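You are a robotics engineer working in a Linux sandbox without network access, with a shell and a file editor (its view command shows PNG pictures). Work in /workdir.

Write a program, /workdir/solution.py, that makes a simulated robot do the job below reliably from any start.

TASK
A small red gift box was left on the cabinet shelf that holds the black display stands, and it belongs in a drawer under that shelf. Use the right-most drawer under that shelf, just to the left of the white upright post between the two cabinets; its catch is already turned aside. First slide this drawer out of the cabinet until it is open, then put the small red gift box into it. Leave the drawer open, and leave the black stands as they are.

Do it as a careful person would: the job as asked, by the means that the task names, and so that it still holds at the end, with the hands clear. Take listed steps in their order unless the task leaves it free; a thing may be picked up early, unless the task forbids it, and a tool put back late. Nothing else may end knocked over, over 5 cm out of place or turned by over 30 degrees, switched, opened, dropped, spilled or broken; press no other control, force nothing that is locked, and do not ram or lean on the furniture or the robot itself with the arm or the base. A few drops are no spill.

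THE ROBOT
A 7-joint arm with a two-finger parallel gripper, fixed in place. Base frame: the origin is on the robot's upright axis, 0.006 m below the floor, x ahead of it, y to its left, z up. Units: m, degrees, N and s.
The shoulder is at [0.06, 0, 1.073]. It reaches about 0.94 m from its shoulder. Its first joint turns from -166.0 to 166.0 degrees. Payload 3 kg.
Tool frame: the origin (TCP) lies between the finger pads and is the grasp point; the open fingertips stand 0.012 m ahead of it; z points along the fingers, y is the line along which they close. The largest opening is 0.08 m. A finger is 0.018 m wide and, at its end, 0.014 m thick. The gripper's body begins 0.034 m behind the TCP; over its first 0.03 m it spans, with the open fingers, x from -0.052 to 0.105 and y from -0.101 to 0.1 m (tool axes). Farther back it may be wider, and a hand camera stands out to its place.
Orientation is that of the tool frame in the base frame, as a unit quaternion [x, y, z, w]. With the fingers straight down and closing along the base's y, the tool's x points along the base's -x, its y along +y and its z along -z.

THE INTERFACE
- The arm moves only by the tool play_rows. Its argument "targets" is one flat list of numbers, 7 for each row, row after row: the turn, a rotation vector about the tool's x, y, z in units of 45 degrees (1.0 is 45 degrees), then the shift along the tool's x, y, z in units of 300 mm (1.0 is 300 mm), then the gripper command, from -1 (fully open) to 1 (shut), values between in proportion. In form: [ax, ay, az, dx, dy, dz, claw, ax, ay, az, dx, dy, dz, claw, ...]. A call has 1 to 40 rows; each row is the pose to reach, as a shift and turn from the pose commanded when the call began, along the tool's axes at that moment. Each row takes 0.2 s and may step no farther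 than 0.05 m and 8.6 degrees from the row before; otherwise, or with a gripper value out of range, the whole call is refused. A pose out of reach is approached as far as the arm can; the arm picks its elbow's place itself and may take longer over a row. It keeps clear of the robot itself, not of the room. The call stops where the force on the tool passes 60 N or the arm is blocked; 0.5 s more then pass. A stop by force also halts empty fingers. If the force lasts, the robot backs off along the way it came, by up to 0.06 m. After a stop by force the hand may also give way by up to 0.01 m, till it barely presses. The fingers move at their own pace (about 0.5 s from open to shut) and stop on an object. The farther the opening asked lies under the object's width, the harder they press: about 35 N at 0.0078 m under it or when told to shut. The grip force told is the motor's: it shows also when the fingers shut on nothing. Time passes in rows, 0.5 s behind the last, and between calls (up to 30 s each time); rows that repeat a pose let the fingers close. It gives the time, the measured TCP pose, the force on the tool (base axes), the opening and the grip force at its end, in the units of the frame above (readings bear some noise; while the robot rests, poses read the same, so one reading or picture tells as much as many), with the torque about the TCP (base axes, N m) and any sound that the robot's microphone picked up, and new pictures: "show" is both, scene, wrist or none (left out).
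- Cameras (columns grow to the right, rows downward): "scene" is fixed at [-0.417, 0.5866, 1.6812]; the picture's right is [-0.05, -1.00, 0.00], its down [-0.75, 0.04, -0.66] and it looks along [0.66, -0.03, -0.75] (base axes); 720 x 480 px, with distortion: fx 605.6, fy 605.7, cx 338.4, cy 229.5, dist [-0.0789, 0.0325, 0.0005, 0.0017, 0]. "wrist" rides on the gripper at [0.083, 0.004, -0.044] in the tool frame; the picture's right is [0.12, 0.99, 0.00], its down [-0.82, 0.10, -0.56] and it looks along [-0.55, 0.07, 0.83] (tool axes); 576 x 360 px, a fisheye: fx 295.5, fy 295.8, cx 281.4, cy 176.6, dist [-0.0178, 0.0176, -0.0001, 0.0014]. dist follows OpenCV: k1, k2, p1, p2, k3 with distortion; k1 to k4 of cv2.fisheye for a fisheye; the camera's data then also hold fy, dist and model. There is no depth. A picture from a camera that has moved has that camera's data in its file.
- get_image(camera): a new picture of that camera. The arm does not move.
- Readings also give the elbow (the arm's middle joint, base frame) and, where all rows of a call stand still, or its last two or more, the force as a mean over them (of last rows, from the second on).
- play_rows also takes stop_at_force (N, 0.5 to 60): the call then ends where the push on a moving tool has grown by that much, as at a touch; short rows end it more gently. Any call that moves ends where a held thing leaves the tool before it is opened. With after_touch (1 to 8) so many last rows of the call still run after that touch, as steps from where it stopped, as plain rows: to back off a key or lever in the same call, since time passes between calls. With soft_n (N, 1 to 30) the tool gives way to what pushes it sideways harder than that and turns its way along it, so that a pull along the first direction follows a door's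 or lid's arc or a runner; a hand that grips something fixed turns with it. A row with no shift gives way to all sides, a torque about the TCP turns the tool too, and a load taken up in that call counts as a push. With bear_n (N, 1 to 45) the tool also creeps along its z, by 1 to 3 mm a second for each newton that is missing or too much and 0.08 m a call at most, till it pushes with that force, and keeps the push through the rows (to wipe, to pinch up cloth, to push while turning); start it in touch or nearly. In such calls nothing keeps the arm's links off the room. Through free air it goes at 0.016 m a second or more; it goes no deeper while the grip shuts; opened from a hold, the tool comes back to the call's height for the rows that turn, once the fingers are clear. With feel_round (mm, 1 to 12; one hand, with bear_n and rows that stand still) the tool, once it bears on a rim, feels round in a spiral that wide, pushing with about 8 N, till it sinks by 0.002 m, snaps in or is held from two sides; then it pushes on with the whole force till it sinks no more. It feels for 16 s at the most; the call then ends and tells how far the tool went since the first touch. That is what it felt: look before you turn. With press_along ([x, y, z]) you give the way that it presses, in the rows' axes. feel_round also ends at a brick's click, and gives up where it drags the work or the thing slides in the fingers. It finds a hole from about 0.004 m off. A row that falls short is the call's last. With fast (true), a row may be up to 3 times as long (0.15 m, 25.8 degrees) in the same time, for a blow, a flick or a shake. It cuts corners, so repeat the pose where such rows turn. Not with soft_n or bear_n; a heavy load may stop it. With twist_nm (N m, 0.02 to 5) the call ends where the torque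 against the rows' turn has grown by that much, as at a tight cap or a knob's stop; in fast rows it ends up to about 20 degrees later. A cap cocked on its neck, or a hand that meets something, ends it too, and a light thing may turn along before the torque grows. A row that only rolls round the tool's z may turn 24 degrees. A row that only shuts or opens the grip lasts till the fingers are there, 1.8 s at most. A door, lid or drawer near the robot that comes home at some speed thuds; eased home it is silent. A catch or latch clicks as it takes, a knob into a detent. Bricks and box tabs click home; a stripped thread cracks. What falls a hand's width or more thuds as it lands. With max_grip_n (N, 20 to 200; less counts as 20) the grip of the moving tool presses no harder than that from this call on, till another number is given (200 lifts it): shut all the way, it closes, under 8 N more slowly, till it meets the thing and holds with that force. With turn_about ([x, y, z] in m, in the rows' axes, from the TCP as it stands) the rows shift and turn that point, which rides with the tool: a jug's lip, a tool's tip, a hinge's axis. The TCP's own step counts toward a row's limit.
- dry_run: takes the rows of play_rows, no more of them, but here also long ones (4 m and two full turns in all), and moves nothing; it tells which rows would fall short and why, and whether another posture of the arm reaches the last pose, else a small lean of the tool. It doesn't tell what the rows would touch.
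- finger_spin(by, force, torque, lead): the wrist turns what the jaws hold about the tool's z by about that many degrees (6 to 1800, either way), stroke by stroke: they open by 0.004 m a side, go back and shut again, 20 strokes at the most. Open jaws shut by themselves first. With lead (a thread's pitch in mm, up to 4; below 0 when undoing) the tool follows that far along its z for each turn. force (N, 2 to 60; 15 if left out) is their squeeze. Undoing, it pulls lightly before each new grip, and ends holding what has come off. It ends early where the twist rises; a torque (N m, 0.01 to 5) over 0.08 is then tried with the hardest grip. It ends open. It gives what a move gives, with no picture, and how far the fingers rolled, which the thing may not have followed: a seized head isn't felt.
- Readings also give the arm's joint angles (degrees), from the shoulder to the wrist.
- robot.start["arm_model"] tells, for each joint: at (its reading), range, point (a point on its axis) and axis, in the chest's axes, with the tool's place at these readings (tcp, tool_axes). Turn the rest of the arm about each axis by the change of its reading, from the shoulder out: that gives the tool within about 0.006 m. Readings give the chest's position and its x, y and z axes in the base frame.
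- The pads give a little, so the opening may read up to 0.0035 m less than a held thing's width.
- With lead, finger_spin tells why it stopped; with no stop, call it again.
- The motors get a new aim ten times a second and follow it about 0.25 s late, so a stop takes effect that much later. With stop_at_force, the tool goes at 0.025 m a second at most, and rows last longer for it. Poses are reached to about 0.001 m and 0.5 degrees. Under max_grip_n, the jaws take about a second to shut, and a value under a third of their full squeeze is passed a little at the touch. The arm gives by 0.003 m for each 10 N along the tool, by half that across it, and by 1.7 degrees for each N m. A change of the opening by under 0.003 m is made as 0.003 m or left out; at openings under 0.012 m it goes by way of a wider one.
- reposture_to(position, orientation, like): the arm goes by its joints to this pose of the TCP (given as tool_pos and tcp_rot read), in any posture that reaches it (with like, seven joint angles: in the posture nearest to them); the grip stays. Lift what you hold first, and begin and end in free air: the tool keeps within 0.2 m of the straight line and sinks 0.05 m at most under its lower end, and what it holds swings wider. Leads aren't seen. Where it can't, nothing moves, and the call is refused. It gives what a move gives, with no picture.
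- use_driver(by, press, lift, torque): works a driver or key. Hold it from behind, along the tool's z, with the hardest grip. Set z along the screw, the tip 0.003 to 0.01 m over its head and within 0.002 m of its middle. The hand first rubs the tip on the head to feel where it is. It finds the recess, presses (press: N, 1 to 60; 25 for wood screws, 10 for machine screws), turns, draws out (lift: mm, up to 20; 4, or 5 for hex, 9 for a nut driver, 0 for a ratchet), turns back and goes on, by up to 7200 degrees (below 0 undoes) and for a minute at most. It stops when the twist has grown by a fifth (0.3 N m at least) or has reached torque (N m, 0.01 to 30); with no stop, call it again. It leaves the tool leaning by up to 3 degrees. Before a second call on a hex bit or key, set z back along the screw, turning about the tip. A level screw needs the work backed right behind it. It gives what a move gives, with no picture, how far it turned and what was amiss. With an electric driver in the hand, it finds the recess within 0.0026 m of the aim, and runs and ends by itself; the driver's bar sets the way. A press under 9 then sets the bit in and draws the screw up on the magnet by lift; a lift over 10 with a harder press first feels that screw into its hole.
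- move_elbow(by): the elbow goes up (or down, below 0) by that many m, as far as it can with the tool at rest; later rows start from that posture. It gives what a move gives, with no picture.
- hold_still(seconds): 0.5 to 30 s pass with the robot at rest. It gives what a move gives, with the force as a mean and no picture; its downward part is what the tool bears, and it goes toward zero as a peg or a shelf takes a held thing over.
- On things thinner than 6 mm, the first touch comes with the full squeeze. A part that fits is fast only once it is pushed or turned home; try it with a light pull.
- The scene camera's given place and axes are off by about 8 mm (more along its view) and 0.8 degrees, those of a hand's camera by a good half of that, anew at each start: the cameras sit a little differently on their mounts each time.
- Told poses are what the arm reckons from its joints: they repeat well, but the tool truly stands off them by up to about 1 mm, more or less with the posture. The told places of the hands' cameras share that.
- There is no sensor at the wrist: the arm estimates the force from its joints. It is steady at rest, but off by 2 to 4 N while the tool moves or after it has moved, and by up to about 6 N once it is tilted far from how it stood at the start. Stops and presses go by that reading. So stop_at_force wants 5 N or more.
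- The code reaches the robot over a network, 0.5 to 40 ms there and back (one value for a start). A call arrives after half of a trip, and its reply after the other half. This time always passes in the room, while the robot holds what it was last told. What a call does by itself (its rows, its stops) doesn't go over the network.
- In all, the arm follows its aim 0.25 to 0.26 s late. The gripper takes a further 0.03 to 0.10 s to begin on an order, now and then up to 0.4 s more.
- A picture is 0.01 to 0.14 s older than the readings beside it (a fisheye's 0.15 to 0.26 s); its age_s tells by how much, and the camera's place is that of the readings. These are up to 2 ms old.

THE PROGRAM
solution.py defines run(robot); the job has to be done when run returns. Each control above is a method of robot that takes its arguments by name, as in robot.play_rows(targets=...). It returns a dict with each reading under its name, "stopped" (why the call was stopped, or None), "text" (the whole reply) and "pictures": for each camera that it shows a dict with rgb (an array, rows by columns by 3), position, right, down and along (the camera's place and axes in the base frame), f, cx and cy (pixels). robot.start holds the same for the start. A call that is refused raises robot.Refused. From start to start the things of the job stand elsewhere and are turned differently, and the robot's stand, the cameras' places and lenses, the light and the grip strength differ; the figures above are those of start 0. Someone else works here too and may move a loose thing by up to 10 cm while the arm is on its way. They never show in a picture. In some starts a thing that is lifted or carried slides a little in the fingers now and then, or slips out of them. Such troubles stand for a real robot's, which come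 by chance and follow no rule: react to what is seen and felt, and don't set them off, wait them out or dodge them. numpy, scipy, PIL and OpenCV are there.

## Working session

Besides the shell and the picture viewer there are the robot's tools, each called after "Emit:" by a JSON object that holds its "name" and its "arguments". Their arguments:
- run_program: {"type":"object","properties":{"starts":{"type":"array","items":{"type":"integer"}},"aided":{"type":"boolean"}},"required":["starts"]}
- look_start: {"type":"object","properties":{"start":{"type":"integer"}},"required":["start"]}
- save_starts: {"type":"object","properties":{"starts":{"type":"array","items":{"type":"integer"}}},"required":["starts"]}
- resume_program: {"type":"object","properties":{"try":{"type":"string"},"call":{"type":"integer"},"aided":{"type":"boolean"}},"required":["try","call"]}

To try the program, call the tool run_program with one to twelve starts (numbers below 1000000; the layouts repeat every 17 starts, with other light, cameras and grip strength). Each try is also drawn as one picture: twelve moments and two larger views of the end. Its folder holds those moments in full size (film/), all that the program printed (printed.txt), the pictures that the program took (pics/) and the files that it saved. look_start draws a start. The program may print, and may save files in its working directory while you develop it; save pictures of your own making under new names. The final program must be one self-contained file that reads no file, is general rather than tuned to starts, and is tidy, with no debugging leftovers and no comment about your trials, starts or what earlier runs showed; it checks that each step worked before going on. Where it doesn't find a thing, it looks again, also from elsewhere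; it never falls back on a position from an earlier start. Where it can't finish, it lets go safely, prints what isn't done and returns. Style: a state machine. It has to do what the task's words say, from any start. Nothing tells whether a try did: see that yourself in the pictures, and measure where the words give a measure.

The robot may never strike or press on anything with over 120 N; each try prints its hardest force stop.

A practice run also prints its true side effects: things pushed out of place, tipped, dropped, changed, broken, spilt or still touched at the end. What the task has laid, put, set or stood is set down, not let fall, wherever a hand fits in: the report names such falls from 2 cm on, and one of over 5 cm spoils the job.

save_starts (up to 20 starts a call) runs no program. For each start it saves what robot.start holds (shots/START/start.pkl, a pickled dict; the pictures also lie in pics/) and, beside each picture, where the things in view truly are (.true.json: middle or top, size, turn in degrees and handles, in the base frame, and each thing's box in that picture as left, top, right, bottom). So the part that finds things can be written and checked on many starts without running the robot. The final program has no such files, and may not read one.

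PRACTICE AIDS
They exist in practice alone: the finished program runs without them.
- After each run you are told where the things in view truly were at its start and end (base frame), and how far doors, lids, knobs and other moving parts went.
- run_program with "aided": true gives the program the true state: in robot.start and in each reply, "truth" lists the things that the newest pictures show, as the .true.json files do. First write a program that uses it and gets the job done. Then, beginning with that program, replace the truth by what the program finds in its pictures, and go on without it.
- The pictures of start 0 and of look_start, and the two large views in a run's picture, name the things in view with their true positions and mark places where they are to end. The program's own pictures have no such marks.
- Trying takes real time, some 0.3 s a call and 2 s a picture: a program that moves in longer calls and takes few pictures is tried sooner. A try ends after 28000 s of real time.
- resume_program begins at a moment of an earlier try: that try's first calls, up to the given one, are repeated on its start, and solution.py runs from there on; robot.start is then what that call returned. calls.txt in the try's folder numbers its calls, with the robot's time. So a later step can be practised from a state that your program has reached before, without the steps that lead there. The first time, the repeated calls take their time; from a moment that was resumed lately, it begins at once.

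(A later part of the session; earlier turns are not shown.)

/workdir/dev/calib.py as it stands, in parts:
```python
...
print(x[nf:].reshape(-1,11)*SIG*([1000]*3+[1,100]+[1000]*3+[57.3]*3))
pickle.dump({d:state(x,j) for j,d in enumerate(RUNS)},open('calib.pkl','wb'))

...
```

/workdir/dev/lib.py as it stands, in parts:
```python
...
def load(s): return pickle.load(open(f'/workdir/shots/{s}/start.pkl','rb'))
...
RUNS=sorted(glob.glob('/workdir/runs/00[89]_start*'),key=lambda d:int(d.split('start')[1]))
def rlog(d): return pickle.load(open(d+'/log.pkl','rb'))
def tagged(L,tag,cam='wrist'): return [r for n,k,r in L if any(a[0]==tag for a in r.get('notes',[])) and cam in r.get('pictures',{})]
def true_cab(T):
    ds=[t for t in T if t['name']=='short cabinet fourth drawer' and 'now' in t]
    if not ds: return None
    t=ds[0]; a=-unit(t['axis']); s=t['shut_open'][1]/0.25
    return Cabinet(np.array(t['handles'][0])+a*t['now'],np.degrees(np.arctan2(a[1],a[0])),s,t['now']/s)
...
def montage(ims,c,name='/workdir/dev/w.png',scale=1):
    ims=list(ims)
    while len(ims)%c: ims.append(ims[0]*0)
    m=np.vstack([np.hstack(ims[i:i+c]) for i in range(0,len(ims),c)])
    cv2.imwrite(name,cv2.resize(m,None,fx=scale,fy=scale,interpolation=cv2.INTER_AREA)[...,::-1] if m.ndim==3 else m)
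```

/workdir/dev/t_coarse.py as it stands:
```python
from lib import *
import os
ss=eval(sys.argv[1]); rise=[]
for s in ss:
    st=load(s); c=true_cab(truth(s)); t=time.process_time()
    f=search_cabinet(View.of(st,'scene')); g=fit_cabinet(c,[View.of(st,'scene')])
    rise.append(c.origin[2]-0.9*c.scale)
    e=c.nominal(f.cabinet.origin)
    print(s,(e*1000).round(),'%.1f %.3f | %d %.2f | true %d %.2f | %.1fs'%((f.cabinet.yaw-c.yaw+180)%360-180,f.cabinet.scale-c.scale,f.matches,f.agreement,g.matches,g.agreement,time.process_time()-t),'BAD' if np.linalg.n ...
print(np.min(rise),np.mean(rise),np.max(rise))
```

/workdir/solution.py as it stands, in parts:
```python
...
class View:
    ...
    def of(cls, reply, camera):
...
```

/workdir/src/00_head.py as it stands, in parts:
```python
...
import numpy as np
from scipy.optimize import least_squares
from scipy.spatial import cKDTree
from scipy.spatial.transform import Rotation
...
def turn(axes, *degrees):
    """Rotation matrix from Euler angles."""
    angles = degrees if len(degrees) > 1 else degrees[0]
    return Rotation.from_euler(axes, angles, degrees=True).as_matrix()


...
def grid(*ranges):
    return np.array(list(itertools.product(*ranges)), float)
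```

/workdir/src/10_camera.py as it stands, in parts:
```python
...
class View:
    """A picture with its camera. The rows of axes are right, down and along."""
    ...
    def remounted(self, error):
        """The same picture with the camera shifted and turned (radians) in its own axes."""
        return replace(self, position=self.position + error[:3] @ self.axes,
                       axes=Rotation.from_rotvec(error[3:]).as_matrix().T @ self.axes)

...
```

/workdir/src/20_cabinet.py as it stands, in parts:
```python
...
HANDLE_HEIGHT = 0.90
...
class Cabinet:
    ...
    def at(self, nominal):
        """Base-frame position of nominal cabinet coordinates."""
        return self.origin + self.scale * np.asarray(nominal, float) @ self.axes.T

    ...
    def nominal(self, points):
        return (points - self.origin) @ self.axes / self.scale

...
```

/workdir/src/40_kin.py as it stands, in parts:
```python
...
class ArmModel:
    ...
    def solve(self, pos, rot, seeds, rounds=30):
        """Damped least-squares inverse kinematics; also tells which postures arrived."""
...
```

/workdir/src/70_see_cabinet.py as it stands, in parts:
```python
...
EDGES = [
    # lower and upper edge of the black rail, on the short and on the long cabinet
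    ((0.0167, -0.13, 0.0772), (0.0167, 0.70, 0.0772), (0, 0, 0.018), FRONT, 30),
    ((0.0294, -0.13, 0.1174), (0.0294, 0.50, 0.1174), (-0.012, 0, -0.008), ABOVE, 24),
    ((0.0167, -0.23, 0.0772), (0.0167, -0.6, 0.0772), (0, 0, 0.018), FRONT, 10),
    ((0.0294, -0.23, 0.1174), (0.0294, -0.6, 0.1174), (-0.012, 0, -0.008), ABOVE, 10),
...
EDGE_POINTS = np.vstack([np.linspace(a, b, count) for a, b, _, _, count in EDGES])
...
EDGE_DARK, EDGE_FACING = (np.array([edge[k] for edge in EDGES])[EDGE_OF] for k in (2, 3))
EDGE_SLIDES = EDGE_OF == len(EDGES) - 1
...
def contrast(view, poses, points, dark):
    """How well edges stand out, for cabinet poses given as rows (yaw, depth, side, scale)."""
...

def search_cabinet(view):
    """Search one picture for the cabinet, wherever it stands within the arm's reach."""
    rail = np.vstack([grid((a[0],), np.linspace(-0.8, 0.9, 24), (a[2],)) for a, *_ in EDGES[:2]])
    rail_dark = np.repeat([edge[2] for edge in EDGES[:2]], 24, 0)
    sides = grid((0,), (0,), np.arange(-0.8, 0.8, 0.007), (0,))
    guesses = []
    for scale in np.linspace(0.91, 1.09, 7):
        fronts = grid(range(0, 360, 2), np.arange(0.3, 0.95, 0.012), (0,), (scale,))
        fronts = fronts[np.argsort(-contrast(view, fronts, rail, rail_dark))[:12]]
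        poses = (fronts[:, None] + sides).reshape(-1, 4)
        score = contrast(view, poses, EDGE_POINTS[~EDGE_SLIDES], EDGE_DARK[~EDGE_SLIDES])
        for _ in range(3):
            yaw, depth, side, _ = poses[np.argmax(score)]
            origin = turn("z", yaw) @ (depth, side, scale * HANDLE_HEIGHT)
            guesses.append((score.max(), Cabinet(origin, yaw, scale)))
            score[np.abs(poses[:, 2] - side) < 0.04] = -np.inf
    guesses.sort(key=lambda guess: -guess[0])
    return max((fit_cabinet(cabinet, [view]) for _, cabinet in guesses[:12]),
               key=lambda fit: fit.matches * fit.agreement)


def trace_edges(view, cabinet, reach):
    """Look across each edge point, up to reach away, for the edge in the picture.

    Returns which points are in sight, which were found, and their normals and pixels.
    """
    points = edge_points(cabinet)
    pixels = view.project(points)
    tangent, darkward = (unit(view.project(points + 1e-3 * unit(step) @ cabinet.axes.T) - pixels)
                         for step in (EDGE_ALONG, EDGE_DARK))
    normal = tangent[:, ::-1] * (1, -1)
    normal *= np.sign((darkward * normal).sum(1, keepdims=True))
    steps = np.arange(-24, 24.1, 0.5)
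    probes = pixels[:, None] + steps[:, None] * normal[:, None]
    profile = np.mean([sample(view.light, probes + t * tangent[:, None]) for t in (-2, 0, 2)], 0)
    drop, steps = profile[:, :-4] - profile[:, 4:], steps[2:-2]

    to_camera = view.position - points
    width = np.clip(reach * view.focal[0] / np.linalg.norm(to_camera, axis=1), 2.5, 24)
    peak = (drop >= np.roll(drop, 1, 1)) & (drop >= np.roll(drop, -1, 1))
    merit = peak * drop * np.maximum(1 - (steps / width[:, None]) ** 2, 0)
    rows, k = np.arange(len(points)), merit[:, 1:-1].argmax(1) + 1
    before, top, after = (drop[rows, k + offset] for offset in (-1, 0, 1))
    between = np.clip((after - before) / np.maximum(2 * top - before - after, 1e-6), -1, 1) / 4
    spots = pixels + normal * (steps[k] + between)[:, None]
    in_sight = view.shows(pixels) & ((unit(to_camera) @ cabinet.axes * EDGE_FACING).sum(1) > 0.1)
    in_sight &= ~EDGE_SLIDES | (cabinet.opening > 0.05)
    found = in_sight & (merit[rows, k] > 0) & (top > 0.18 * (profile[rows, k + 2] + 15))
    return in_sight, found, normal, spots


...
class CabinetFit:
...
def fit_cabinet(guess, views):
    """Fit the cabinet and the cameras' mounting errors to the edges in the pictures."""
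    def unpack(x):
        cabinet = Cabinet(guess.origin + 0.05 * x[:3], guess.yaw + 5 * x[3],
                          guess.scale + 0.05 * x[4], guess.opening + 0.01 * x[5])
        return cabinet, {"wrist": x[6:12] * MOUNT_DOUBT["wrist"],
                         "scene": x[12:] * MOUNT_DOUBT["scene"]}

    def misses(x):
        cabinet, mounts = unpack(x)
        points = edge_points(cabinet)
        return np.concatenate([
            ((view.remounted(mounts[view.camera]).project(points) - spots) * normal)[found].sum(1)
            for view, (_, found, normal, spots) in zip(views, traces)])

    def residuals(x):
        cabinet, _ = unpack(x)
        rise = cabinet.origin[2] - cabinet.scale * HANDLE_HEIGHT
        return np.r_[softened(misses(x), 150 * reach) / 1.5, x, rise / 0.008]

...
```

View /workdir/dev/w.png

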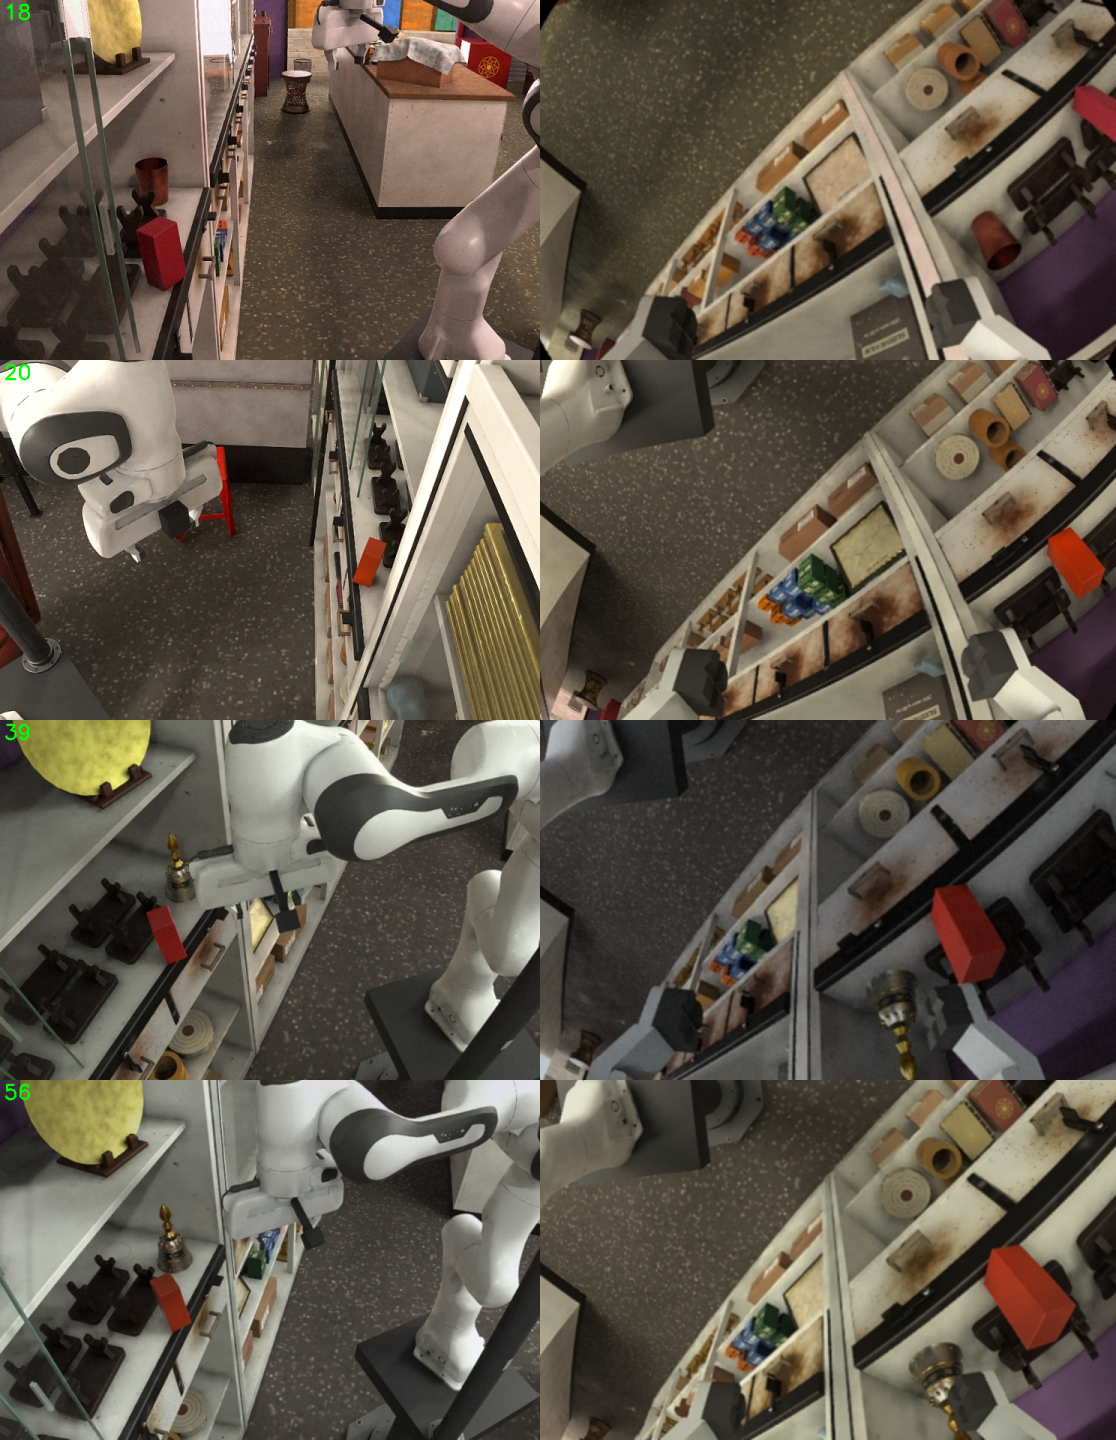

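Emit:
{"name": "save_starts", "arguments": {"starts": [57,58,59,60,61,62,63,64,65,66,67,68,69,70,71,72,73,74,75,76]}}

```text
shots/57: start.pkl, pics/000_scene.true.json, pics/000_wrist.true.json
shots/58: start.pkl, pics/000_scene.true.json, pics/000_wrist.true.json
shots/59: start.pkl, pics/000_scene.true.json, pics/000_wrist.true.json
shots/60: start.pkl, pics/000_scene.true.json, pics/000_wrist.true.json
shots/61: start.pkl, pics/000_scene.true.json, pics/000_wrist.true.json
shots/62: start.pkl, pics/000_scene.true.json, pics/000_wrist.true.json
shots/63: start.pkl, pics/000_scene.true.json, pics/000_wrist.true.json
shots/64: start.pkl, pics/000_scene.true.json, pics/000_wrist.true.json
shots/65: start.pkl, pics/000_scene.true.json, pics/000_wrist.true.json
shots/66: start.pkl, pics/000_scene.true.json, pics/000_wrist.true.json
shots/67: start.pkl, pics/000_scene.true.json, pics/000_wrist.true.json
shots/68: start.pkl, pics/000_scene.true.json, pics/000_wrist.true.json
shots/69: start.pkl, pics/000_scene.true.json, pics/000_wrist.true.json
shots/70: start.pkl, pics/000_scene.true.json, pics/000_wrist.true.json
shots/71: start.pkl, pics/000_scene.true.json, pics/000_wrist.true.json
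shots/72: start.pkl, pics/000_scene.true.json, pics/000_wrist.true.json
shots/73: start.pkl, pics/000_scene.true.json, pics/000_wrist.true.json
shots/74: start.pkl, pics/000_scene.true.json, pics/000_wrist.true.json
shots/75: start.pkl, pics/000_scene.true.json, pics/000_wrist.true.json
shots/76: start.pkl, pics/000_scene.true.json, pics/000_wrist.true.json
```

```bash
cd /workdir && python3 - <<'E'
p='src/70_see_cabinet.py'; s=open(p).read()
a=s.index('def search_cabinet'); b=s.index('def trace_edges')
s=s[:a]+'''def cabinet_guesses(view):
    """Search one picture for the cabinet, wherever it stands within the arm's reach."""
    rail = np.vstack([grid((a[0],), np.linspace(-0.8, 0.9, 24), (a[2],)) for a, *_ in EDGES[:2]])
    rail_dark = np.repeat([edge[2] for edge in EDGES[:2]], 24, 0)
    sides = grid((0,), (0,), np.arange(-0.8, 0.8, 0.007), (0,))
    guesses = []
    for scale in np.linspace(0.91, 1.09, 7):
        fronts = grid(range(0, 360, 2), np.arange(0.3, 0.95, 0.012), (0,), (scale,))
        fronts = fronts[np.argsort(-contrast(view, fronts, rail, rail_dark))[:12]]
        poses = (fronts[:, None] + sides).reshape(-1, 4)
        score = contrast(view, poses, EDGE_POINTS[~EDGE_SLIDES], EDGE_DARK[~EDGE_SLIDES])
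        for _ in range(3):
            yaw, depth, side, _ = poses[np.argmax(score)]
            origin = turn("z", yaw) @ (depth, side, scale * HANDLE_HEIGHT)
            guesses.append((score.max(), Cabinet(origin, yaw, scale)))
            score[np.abs(poses[:, 2] - side) < 0.04] = -np.inf
    return [cabinet for _, cabinet in sorted(guesses, key=lambda guess: -guess[0])[:12]]


def search_cabinet(views):
    fits = [fit_cabinet(guess, views) for view in views for guess in cabinet_guesses(view)]
    return max(fits, key=lambda fit: fit.matches * fit.agreement)


'''+s[b:]
a=s.index('    def residuals(x):')
s=s[:a]+'''    def priors(x):
        cabinet, _ = unpack(x)
        return np.r_[x, (cabinet.origin[2] - cabinet.scale * HANDLE_HEIGHT) / 0.008]

    x = np.zeros(18)
    for reach in (0.03, 0.022, 0.015, 0.01, 0.006, 0.004):
        cabinet, mounts = unpack(x)
        traces = [trace_edges(view.remounted(mounts[view.camera]), cabinet, reach) for view in views]
        x = robust_step(misses, priors, x, 150 * reach)
    matches = int((np.abs(misses(x)) < 1).sum())
    return CabinetFit(*unpack(x), matches, matches / (sum(trace[0].sum() for trace in traces) + 10))


'''
open(p,'w').write(s)
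p='src/00_head.py'; s=open(p).read()
s=s.replace("from scipy.optimize import least_squares\n","")
s=s.rstrip('\n')+'''


def robust_step(misses, priors, x, width):
    """A Gauss-Newton step on x in which misses far beyond width count for little."""
    def residuals(x):
        return np.r_[misses(x) / (2 * width), priors(x)]

    now, count = residuals(x), len(misses(x))
    jacobian = np.array([(residuals(x + 1e-4 * e) - now) / 1e-4 for e in np.eye(len(x))])
    step, weights = np.zeros(len(x)), np.ones(len(now))
    for leniency in (2, 1.5, 1, 0.7, 0.5, 0.5, 0.5):
        weights[:count] = 1 / (1 + ((now + step @ jacobian)[:count] / leniency) ** 2)
        step = -np.linalg.solve(jacobian * weights @ jacobian.T, jacobian @ (weights * now))
    return x + step


'''
open(p,'w').write(s)
E
cd dev && sed -i "s/f=search_cabinet(View.of(st,'scene')); g=fit_cabinet(c,\[View.of(st,'scene')\])/V=[View.of(st,'scene'),View.of(st,'wrist')]; f=search_cabinet(V); g=fit_cabinet(c,V)/" t_coarse.py && export OMP_NUM_THREADS=1 OPENBLAS_NUM_THREADS=1 && (python3 t_coarse.py 'range(0,39)' > a.txt & python3 t_coarse.py 'range(39,77)' > b.txt; wait; cat a.txt b.txt)
```

```text
0 [ 2. -1.  1.] 0.3 0.010 | 194 0.90 | true 193 0.90 | 3.1s 
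1 [-4. -2.  7.] -0.3 -0.003 | 184 0.81 | true 183 0.80 | 3.0s 
2 [-3. -6.  7.] -0.1 -0.001 | 222 0.92 | true 222 0.92 | 3.1s 
3 [ 1. -1. -0.] -0.1 0.009 | 217 0.89 | true 216 0.89 | 3.0s 
4 [-1.  2. -4.] 0.1 -0.004 | 220 0.88 | true 220 0.88 | 3.0s 
5 [ 3.  0. -3.] 0.3 0.008 | 166 0.91 | true 165 0.91 | 2.8s 
6 [-2. -5.  4.] -0.3 0.001 | 201 0.86 | true 201 0.86 | 2.9s 
7 [-1. -8.  1.] -0.2 -0.006 | 222 0.88 | true 221 0.88 | 3.0s 
8 [-7.  1.  4.] 0.4 -0.003 | 183 0.92 | true 182 0.91 | 2.9s 
9 [-4. -0.  5.] -0.3 -0.005 | 224 0.81 | true 224 0.81 | 2.9s 
10 [-1. -4. -5.] -0.1 0.005 | 236 0.87 | true 235 0.87 | 3.0s 
11 [-1. -2.  2.] -0.5 0.003 | 213 0.90 | true 213 0.90 | 2.8s 
12 [-1.  1.  2.] 0.1 0.006 | 241 0.88 | true 241 0.88 | 2.9s 
13 [-0.  6. -1.] 0.5 0.007 | 225 0.87 | true 224 0.86 | 2.9s 
14 [-1.  1.  6.] -0.4 -0.000 | 258 0.88 | true 258 0.88 | 3.0s 
15 [ 0.  1. -0.] 0.2 -0.004 | 246 0.93 | true 246 0.93 | 3.0s 
16 [-3. -1. -1.] -0.3 -0.003 | 212 0.91 | true 212 0.91 | 2.8s 
17 [ 1. -3. -1.] -0.2 0.006 | 239 0.86 | true 238 0.86 | 2.8s 
18 [-4.  0. 10.] 0.2 0.002 | 185 0.81 | true 184 0.80 | 2.8s 
19 [ 1. -0.  3.] 0.2 -0.003 | 199 0.84 | true 197 0.83 | 2.9s 
20 [1. 0. 2.] -0.2 0.013 | 173 0.71 | true 173 0.71 | 3.0s 
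21 [1. 1. 2.] -0.0 0.005 | 216 0.85 | true 216 0.85 | 3.2s 
22 [-0.  7. -4.] 0.4 0.007 | 195 0.91 | true 195 0.91 | 3.0s 
23 [ 1. -5.  4.] -0.6 -0.003 | 234 0.84 | true 234 0.84 | 2.9s 
24 [-4.  5.  9.] 0.2 0.002 | 151 0.89 | true 151 0.89 | 2.8s 
25 [-0.  0.  5.] 0.1 -0.001 | 181 0.89 | true 181 0.89 | 2.9s 
26 [-1. -2.  3.] -0.5 -0.009 | 202 0.85 | true 202 0.85 | 2.9s 
27 [2. 2. 0.] -0.5 0.010 | 209 0.86 | true 209 0.86 | 2.9s 
28 [-3.  1.  2.] -0.3 0.006 | 202 0.84 | true 202 0.84 | 2.9s 
29 [ 3. -1. -3.] 0.0 0.002 | 260 0.93 | true 260 0.93 | 2.9s 
30 [1. 3. 0.] 0.2 0.012 | 167 0.79 | true 166 0.78 | 2.6s 
31 [-7. -1.  9.] -0.5 0.000 | 262 0.93 | true 262 0.93 | 2.8s 
32 [0. 5. 1.] 0.5 -0.001 | 209 0.84 | true 208 0.84 | 2.7s 
33 [-6. -5. -1.] -0.6 -0.002 | 194 0.89 | true 194 0.89 | 2.7s 
34 [ 1.  1. -2.] 0.1 0.007 | 193 0.92 | true 193 0.92 | 2.8s 
35 [-6.  2.  2.] -0.1 -0.007 | 229 0.93 | true 229 0.93 | 2.7s 
36 [-2.  1.  2.] -0.4 -0.003 | 197 0.88 | true 197 0.88 | 2.7s 
37 [ 4. -1. -7.] -0.4 0.003 | 191 0.87 | true 188 0.86 | 3.0s 
38 [3. 1. 6.] -0.4 0.002 | 186 0.90 | true 185 0.90 | 3.0s 
-0.009000000000000119 -1.5384615384684857e-05 0.010599999999999943
39 [ 1. -4. -1.] 0.4 0.012 | 164 0.69 | true 162 0.68 | 3.1s 
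40 [-2. -1.  1.] -0.3 0.000 | 261 0.93 | true 261 0.93 | 3.0s 
41 [-3. -1.  2.] 0.1 -0.006 | 189 0.89 | true 188 0.89 | 3.0s 
42 [-1.  4.  6.] 0.1 0.002 | 200 0.90 | true 200 0.90 | 3.1s 
43 [-2.  5.  9.] -0.1 0.002 | 183 0.86 | true 183 0.86 | 3.1s 
44 [ 4. -7. -7.] -0.1 -0.000 | 155 0.80 | true 155 0.80 | 3.0s 
45 [-4.  2. -1.] -0.0 0.000 | 187 0.93 | true 187 0.93 | 3.1s 
46 [ 3. -2.  1.] -0.1 0.008 | 197 0.85 | true 197 0.85 | 3.0s 
47 [-4.  5.  0.] 0.3 0.006 | 172 0.88 | true 169 0.87 | 2.9s 
48 [-6.  2.  8.] 0.4 0.002 | 248 0.92 | true 248 0.92 | 2.9s 
49 [ 0.  2. -2.] -0.8 -0.004 | 234 0.86 | true 233 0.86 | 3.0s 
50 [ 3.  1. -2.] -0.0 -0.005 | 246 0.94 | true 246 0.94 | 2.9s 
51 [ 7. -7. -3.] -0.1 0.005 | 233 0.90 | true 233 0.90 | 3.0s 
52 [-1.  2.  8.] -0.1 -0.003 | 174 0.91 | true 174 0.91 | 2.9s 
53 [-2.  5.  1.] 0.3 -0.007 | 209 0.85 | true 207 0.84 | 3.0s 
54 [-3.  4.  1.] -0.2 0.010 | 170 0.78 | true 170 0.78 | 3.0s 
55 [ 4. -2.  4.] -0.1 0.003 | 216 0.92 | true 216 0.92 | 2.9s 
56 [ 5. -4. -3.] 0.1 0.006 | 171 0.76 | true 169 0.75 | 2.9s 
57 [-0.  0.  1.] -0.2 -0.003 | 221 0.91 | true 221 0.91 | 2.9s 
58 [-0. -0.  3.] 0.1 -0.004 | 178 0.90 | true 177 0.89 | 3.2s 
59 [-3.  4.  2.] -0.2 -0.003 | 189 0.90 | true 188 0.89 | 3.2s 
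60 [-6.  4.  7.] -0.3 -0.002 | 140 0.78 | true 140 0.78 | 3.0s 
61 [-2.  4. -7.] -0.0 0.002 | 161 0.91 | true 161 0.91 | 3.1s 
62 [2. 2. 1.] 0.3 0.001 | 199 0.86 | true 199 0.86 | 2.7s 
63 [-1. -1. -1.] -0.1 0.001 | 205 0.92 | true 205 0.92 | 2.9s 
64 [  9.   4. -11.] 0.4 -0.001 | 193 0.94 | true 193 0.94 | 3.1s 
65 [-1. -2.  3.] -0.0 -0.001 | 206 0.86 | true 206 0.86 | 3.0s 
66 [ 2. -2.  2.] 0.1 0.000 | 226 0.87 | true 226 0.87 | 2.9s 
67 [3. 3. 5.] -0.2 0.004 | 189 0.91 | true 187 0.90 | 2.7s 
68 [ 2.  1. -5.] -0.4 -0.000 | 216 0.92 | true 216 0.92 | 2.7s 
69 [-1.  0. -1.] 0.1 -0.010 | 236 0.89 | true 235 0.88 | 2.6s 
70 [ 1. -3.  3.] 0.3 -0.002 | 223 0.86 | true 223 0.86 | 2.8s 
71 [-1. -2. -7.] -0.4 0.005 | 223 0.92 | true 223 0.92 | 2.8s 
72 [ 6.  0. -2.] 0.1 -0.003 | 231 0.86 | true 231 0.86 | 2.8s 
73 [ 5. -3. -3.] 0.5 0.008 | 230 0.92 | true 230 0.92 | 2.7s 
74 [ 1. -2.  1.] -0.3 -0.001 | 211 0.85 | true 210 0.85 | 2.7s 
75 [-2.  5.  0.] -0.1 -0.007 | 218 0.84 | true 217 0.83 | 2.8s 
76 [-1. -2. -1.] -0.1 -0.007 | 202 0.87 | true 202 0.87 | 2.7s 
-0.009000000000000119 -0.00021052631578953815 0.010599999999999943
```

```bash
cd /workdir/dev && cat > t_fine.py <<'E'
from lib import *
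np.set_printoptions(precision=1)
C=pickle.load(open('calib.pkl','rb'))
for d in RUNS:
    L=rlog(d); st=L[0][2]; c=true_cab(st['truth'])
    V=[View.of(st,'scene'),View.of(st,'wrist')]; f=fit_cabinet(c,V); out=[]
    for r in tagged(L,'cab')+tagged(L,'handle'):
        V.append(View.of(r,'wrist')); f=fit_cabinet(f.cabinet,V); out.append('%s %.2f'%(c.nominal(f.cabinet.origin)*1000,f.agreement))
        if len(V)==3: wrong=[fit_cabinet(replace(c,origin=c.at((0,k,0))),V[2:]).agreement for k in (0,.295,-.295,-.34,.07)]
    print(d[-7:],*out,(f.mounts['wrist']-C[d][1])[:3]*1000,np.array(wrong)*100)
E
python3 t_fine.py
```

```text
_start0 [2.8 0.9 4.4] 0.92 [3.9 1.5 0.9] 0.91 [ 0.1 -1.  -0.4] 0.90 [ 0.3 -0.9  0.1] 0.89 [-0.6  0.4 -0.8] [89.7 65.5 61.7 54.9 52.7]
_start1 [-1.8 -3.6  6. ] 0.87 [ 0.3 -0.7  0.9] 0.88 [ 1.  -1.  -0.6] 0.87 [ 1.1 -0.7 -1.3] 0.86 [-0.7 -1.2 -0.6] [90.5 64.3 63.1 60.  51.4]
_start2 [0.6 0.6 5.2] 0.94 [0.5 1.  5.4] 0.92 [0.5 0.  4. ] 0.92 [0.4 0.3 1.4] 0.91 [0.5 0.6 0. ] [90.4 60.3 63.7 57.4 50.7]
_start3 [ 1.4 -1.8  0.5] 0.92 [ 0.4 -1.2  1.3] 0.91 [-0.2 -1.8  0.9] 0.89 [-0.2 -1.  -0.2] 0.88 [ 0.1 -0.6 -0.7] [91.6 53.9 61.2 53.5 54.9]
_start4 [ 1.6  0.8 -2.6] 0.93 [-0.7 -0.9  1. ] 0.92 [-0.9 -1.   0.8] 0.92 [-0.7 -0.4 -0.8] 0.89 [-0.9 -0.7  0.3] [91.8 60.5 58.  51.6 51.1]
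_start5 [ 2.5  2.3 -1.9] 0.93 [ 0.1  0.8 -1.7] 0.93 [-0.1  0.8 -1.4] 0.91 [-0.1  0.4 -0.8] 0.91 [-0.1  0.2 -0.3] [89.  61.7 63.4 59.6 49.7]
_start6 [0.7 0.2 0.6] 0.90 [ 1.2 -0.6  1.5] 0.91 [ 0.6 -0.3  1.6] 0.90 [ 0.5 -0.1  0.2] 0.89 [0.  0.1 0.3] [91.8 62.9 70.8 61.9 52.1]
_start8 [-2.4 -1.1  2. ] 0.94 [-1.  -1.  -0.3] 0.93 [-0.2 -0.8 -0.7] 0.93 [-0.4 -1.2 -0.8] 0.88 [-0.6 -0.3 -0. ] [91.6 63.3 64.6 62.3 50.7]
_start9 [-2.1  3.2  1. ] 0.84 [-2.2  1.6  1.6] 0.85 [-1.8  1.6  1.6] 0.87 [-1.9  1.7  0.8] 0.86 [0.6 0.7 0.5] [89.3 62.5 57.9 47.8 51. ]
start10 [ 0.1 -1.4 -1.8] 0.89 [-1.2 -0.5 -1.7] 0.89 [-0.9 -0.2 -1.9] 0.89 [-0.9 -0.7 -0.3] 0.85 [-0.6 -0.2 -0.7] [89.3 58.8 65.5 58.3 47.9]
start11 [ 0.3 -0.6  2.6] 0.92 [0.2 0.3 1.6] 0.91 [0.  0.2 1.3] 0.91 [0.  0.4 0. ] 0.91 [ 0.2  0.3 -0.1] [90.2 62.2 55.6 53.3 50.3]
start13 [ 3.2  0.3 -3. ] 0.90 [ 0.8 -0.7 -0.1] 0.90 [ 0.6 -0.7  0.1] 0.89 [ 0.6 -0.5  0.1] 0.88 [ 0.1 -0.4  0.2] [89.9 66.9 58.8 54.4 52. ]
start15 [-0.1  3.   0.7] 0.95 [-0.3  2.8 -0.3] 0.94 [ 0.4  2.8 -0.4] 0.94 [ 0.3  2.9 -1.2] 0.92 [ 1.2 -1.6  1.4] [92.2 68.8 65.5 59.6 53.3]
start16 [-0.3 -3.  -1.6] 0.94 [-0.3 -2.4 -2.4] 0.93 [ 0.3 -1.5 -0.8] 0.93 [ 0.3 -1.5 -0.3] 0.91 [-0.4 -0.5  0.1] [91.6 60.8 55.6 53.2 52. ]
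```

```bash
cd /workdir/dev && cat > t.py <<'E'
from lib import *
ims=[]
for d in [RUNS[i] for i in (1,2,3,4,7,9,10,11,13)]:
    L=rlog(d); rs=[tagged(L,'box')[1],tagged(L,'pregrip')[0]]+(tagged(L,'held')[1:] or tagged(L,'tray')[:1])
    for r in rs:
        v=View.of(r,'wrist'); f=cv2.GaussianBlur(v.rgb.astype(np.float32),(0,0),0.7)
        red=(f[...,0]-f[...,1:].max(2))/(f[...,0]+15)
        ims+=[v.rgb,cv2.applyColorMap((np.clip(red/0.8,0,1)*255).astype(np.uint8),cv2.COLORMAP_TURBO)[...,::-1]]
montage(ims,6,scale=0.48)
E
python3 t.py
```

```text
(no output)
```

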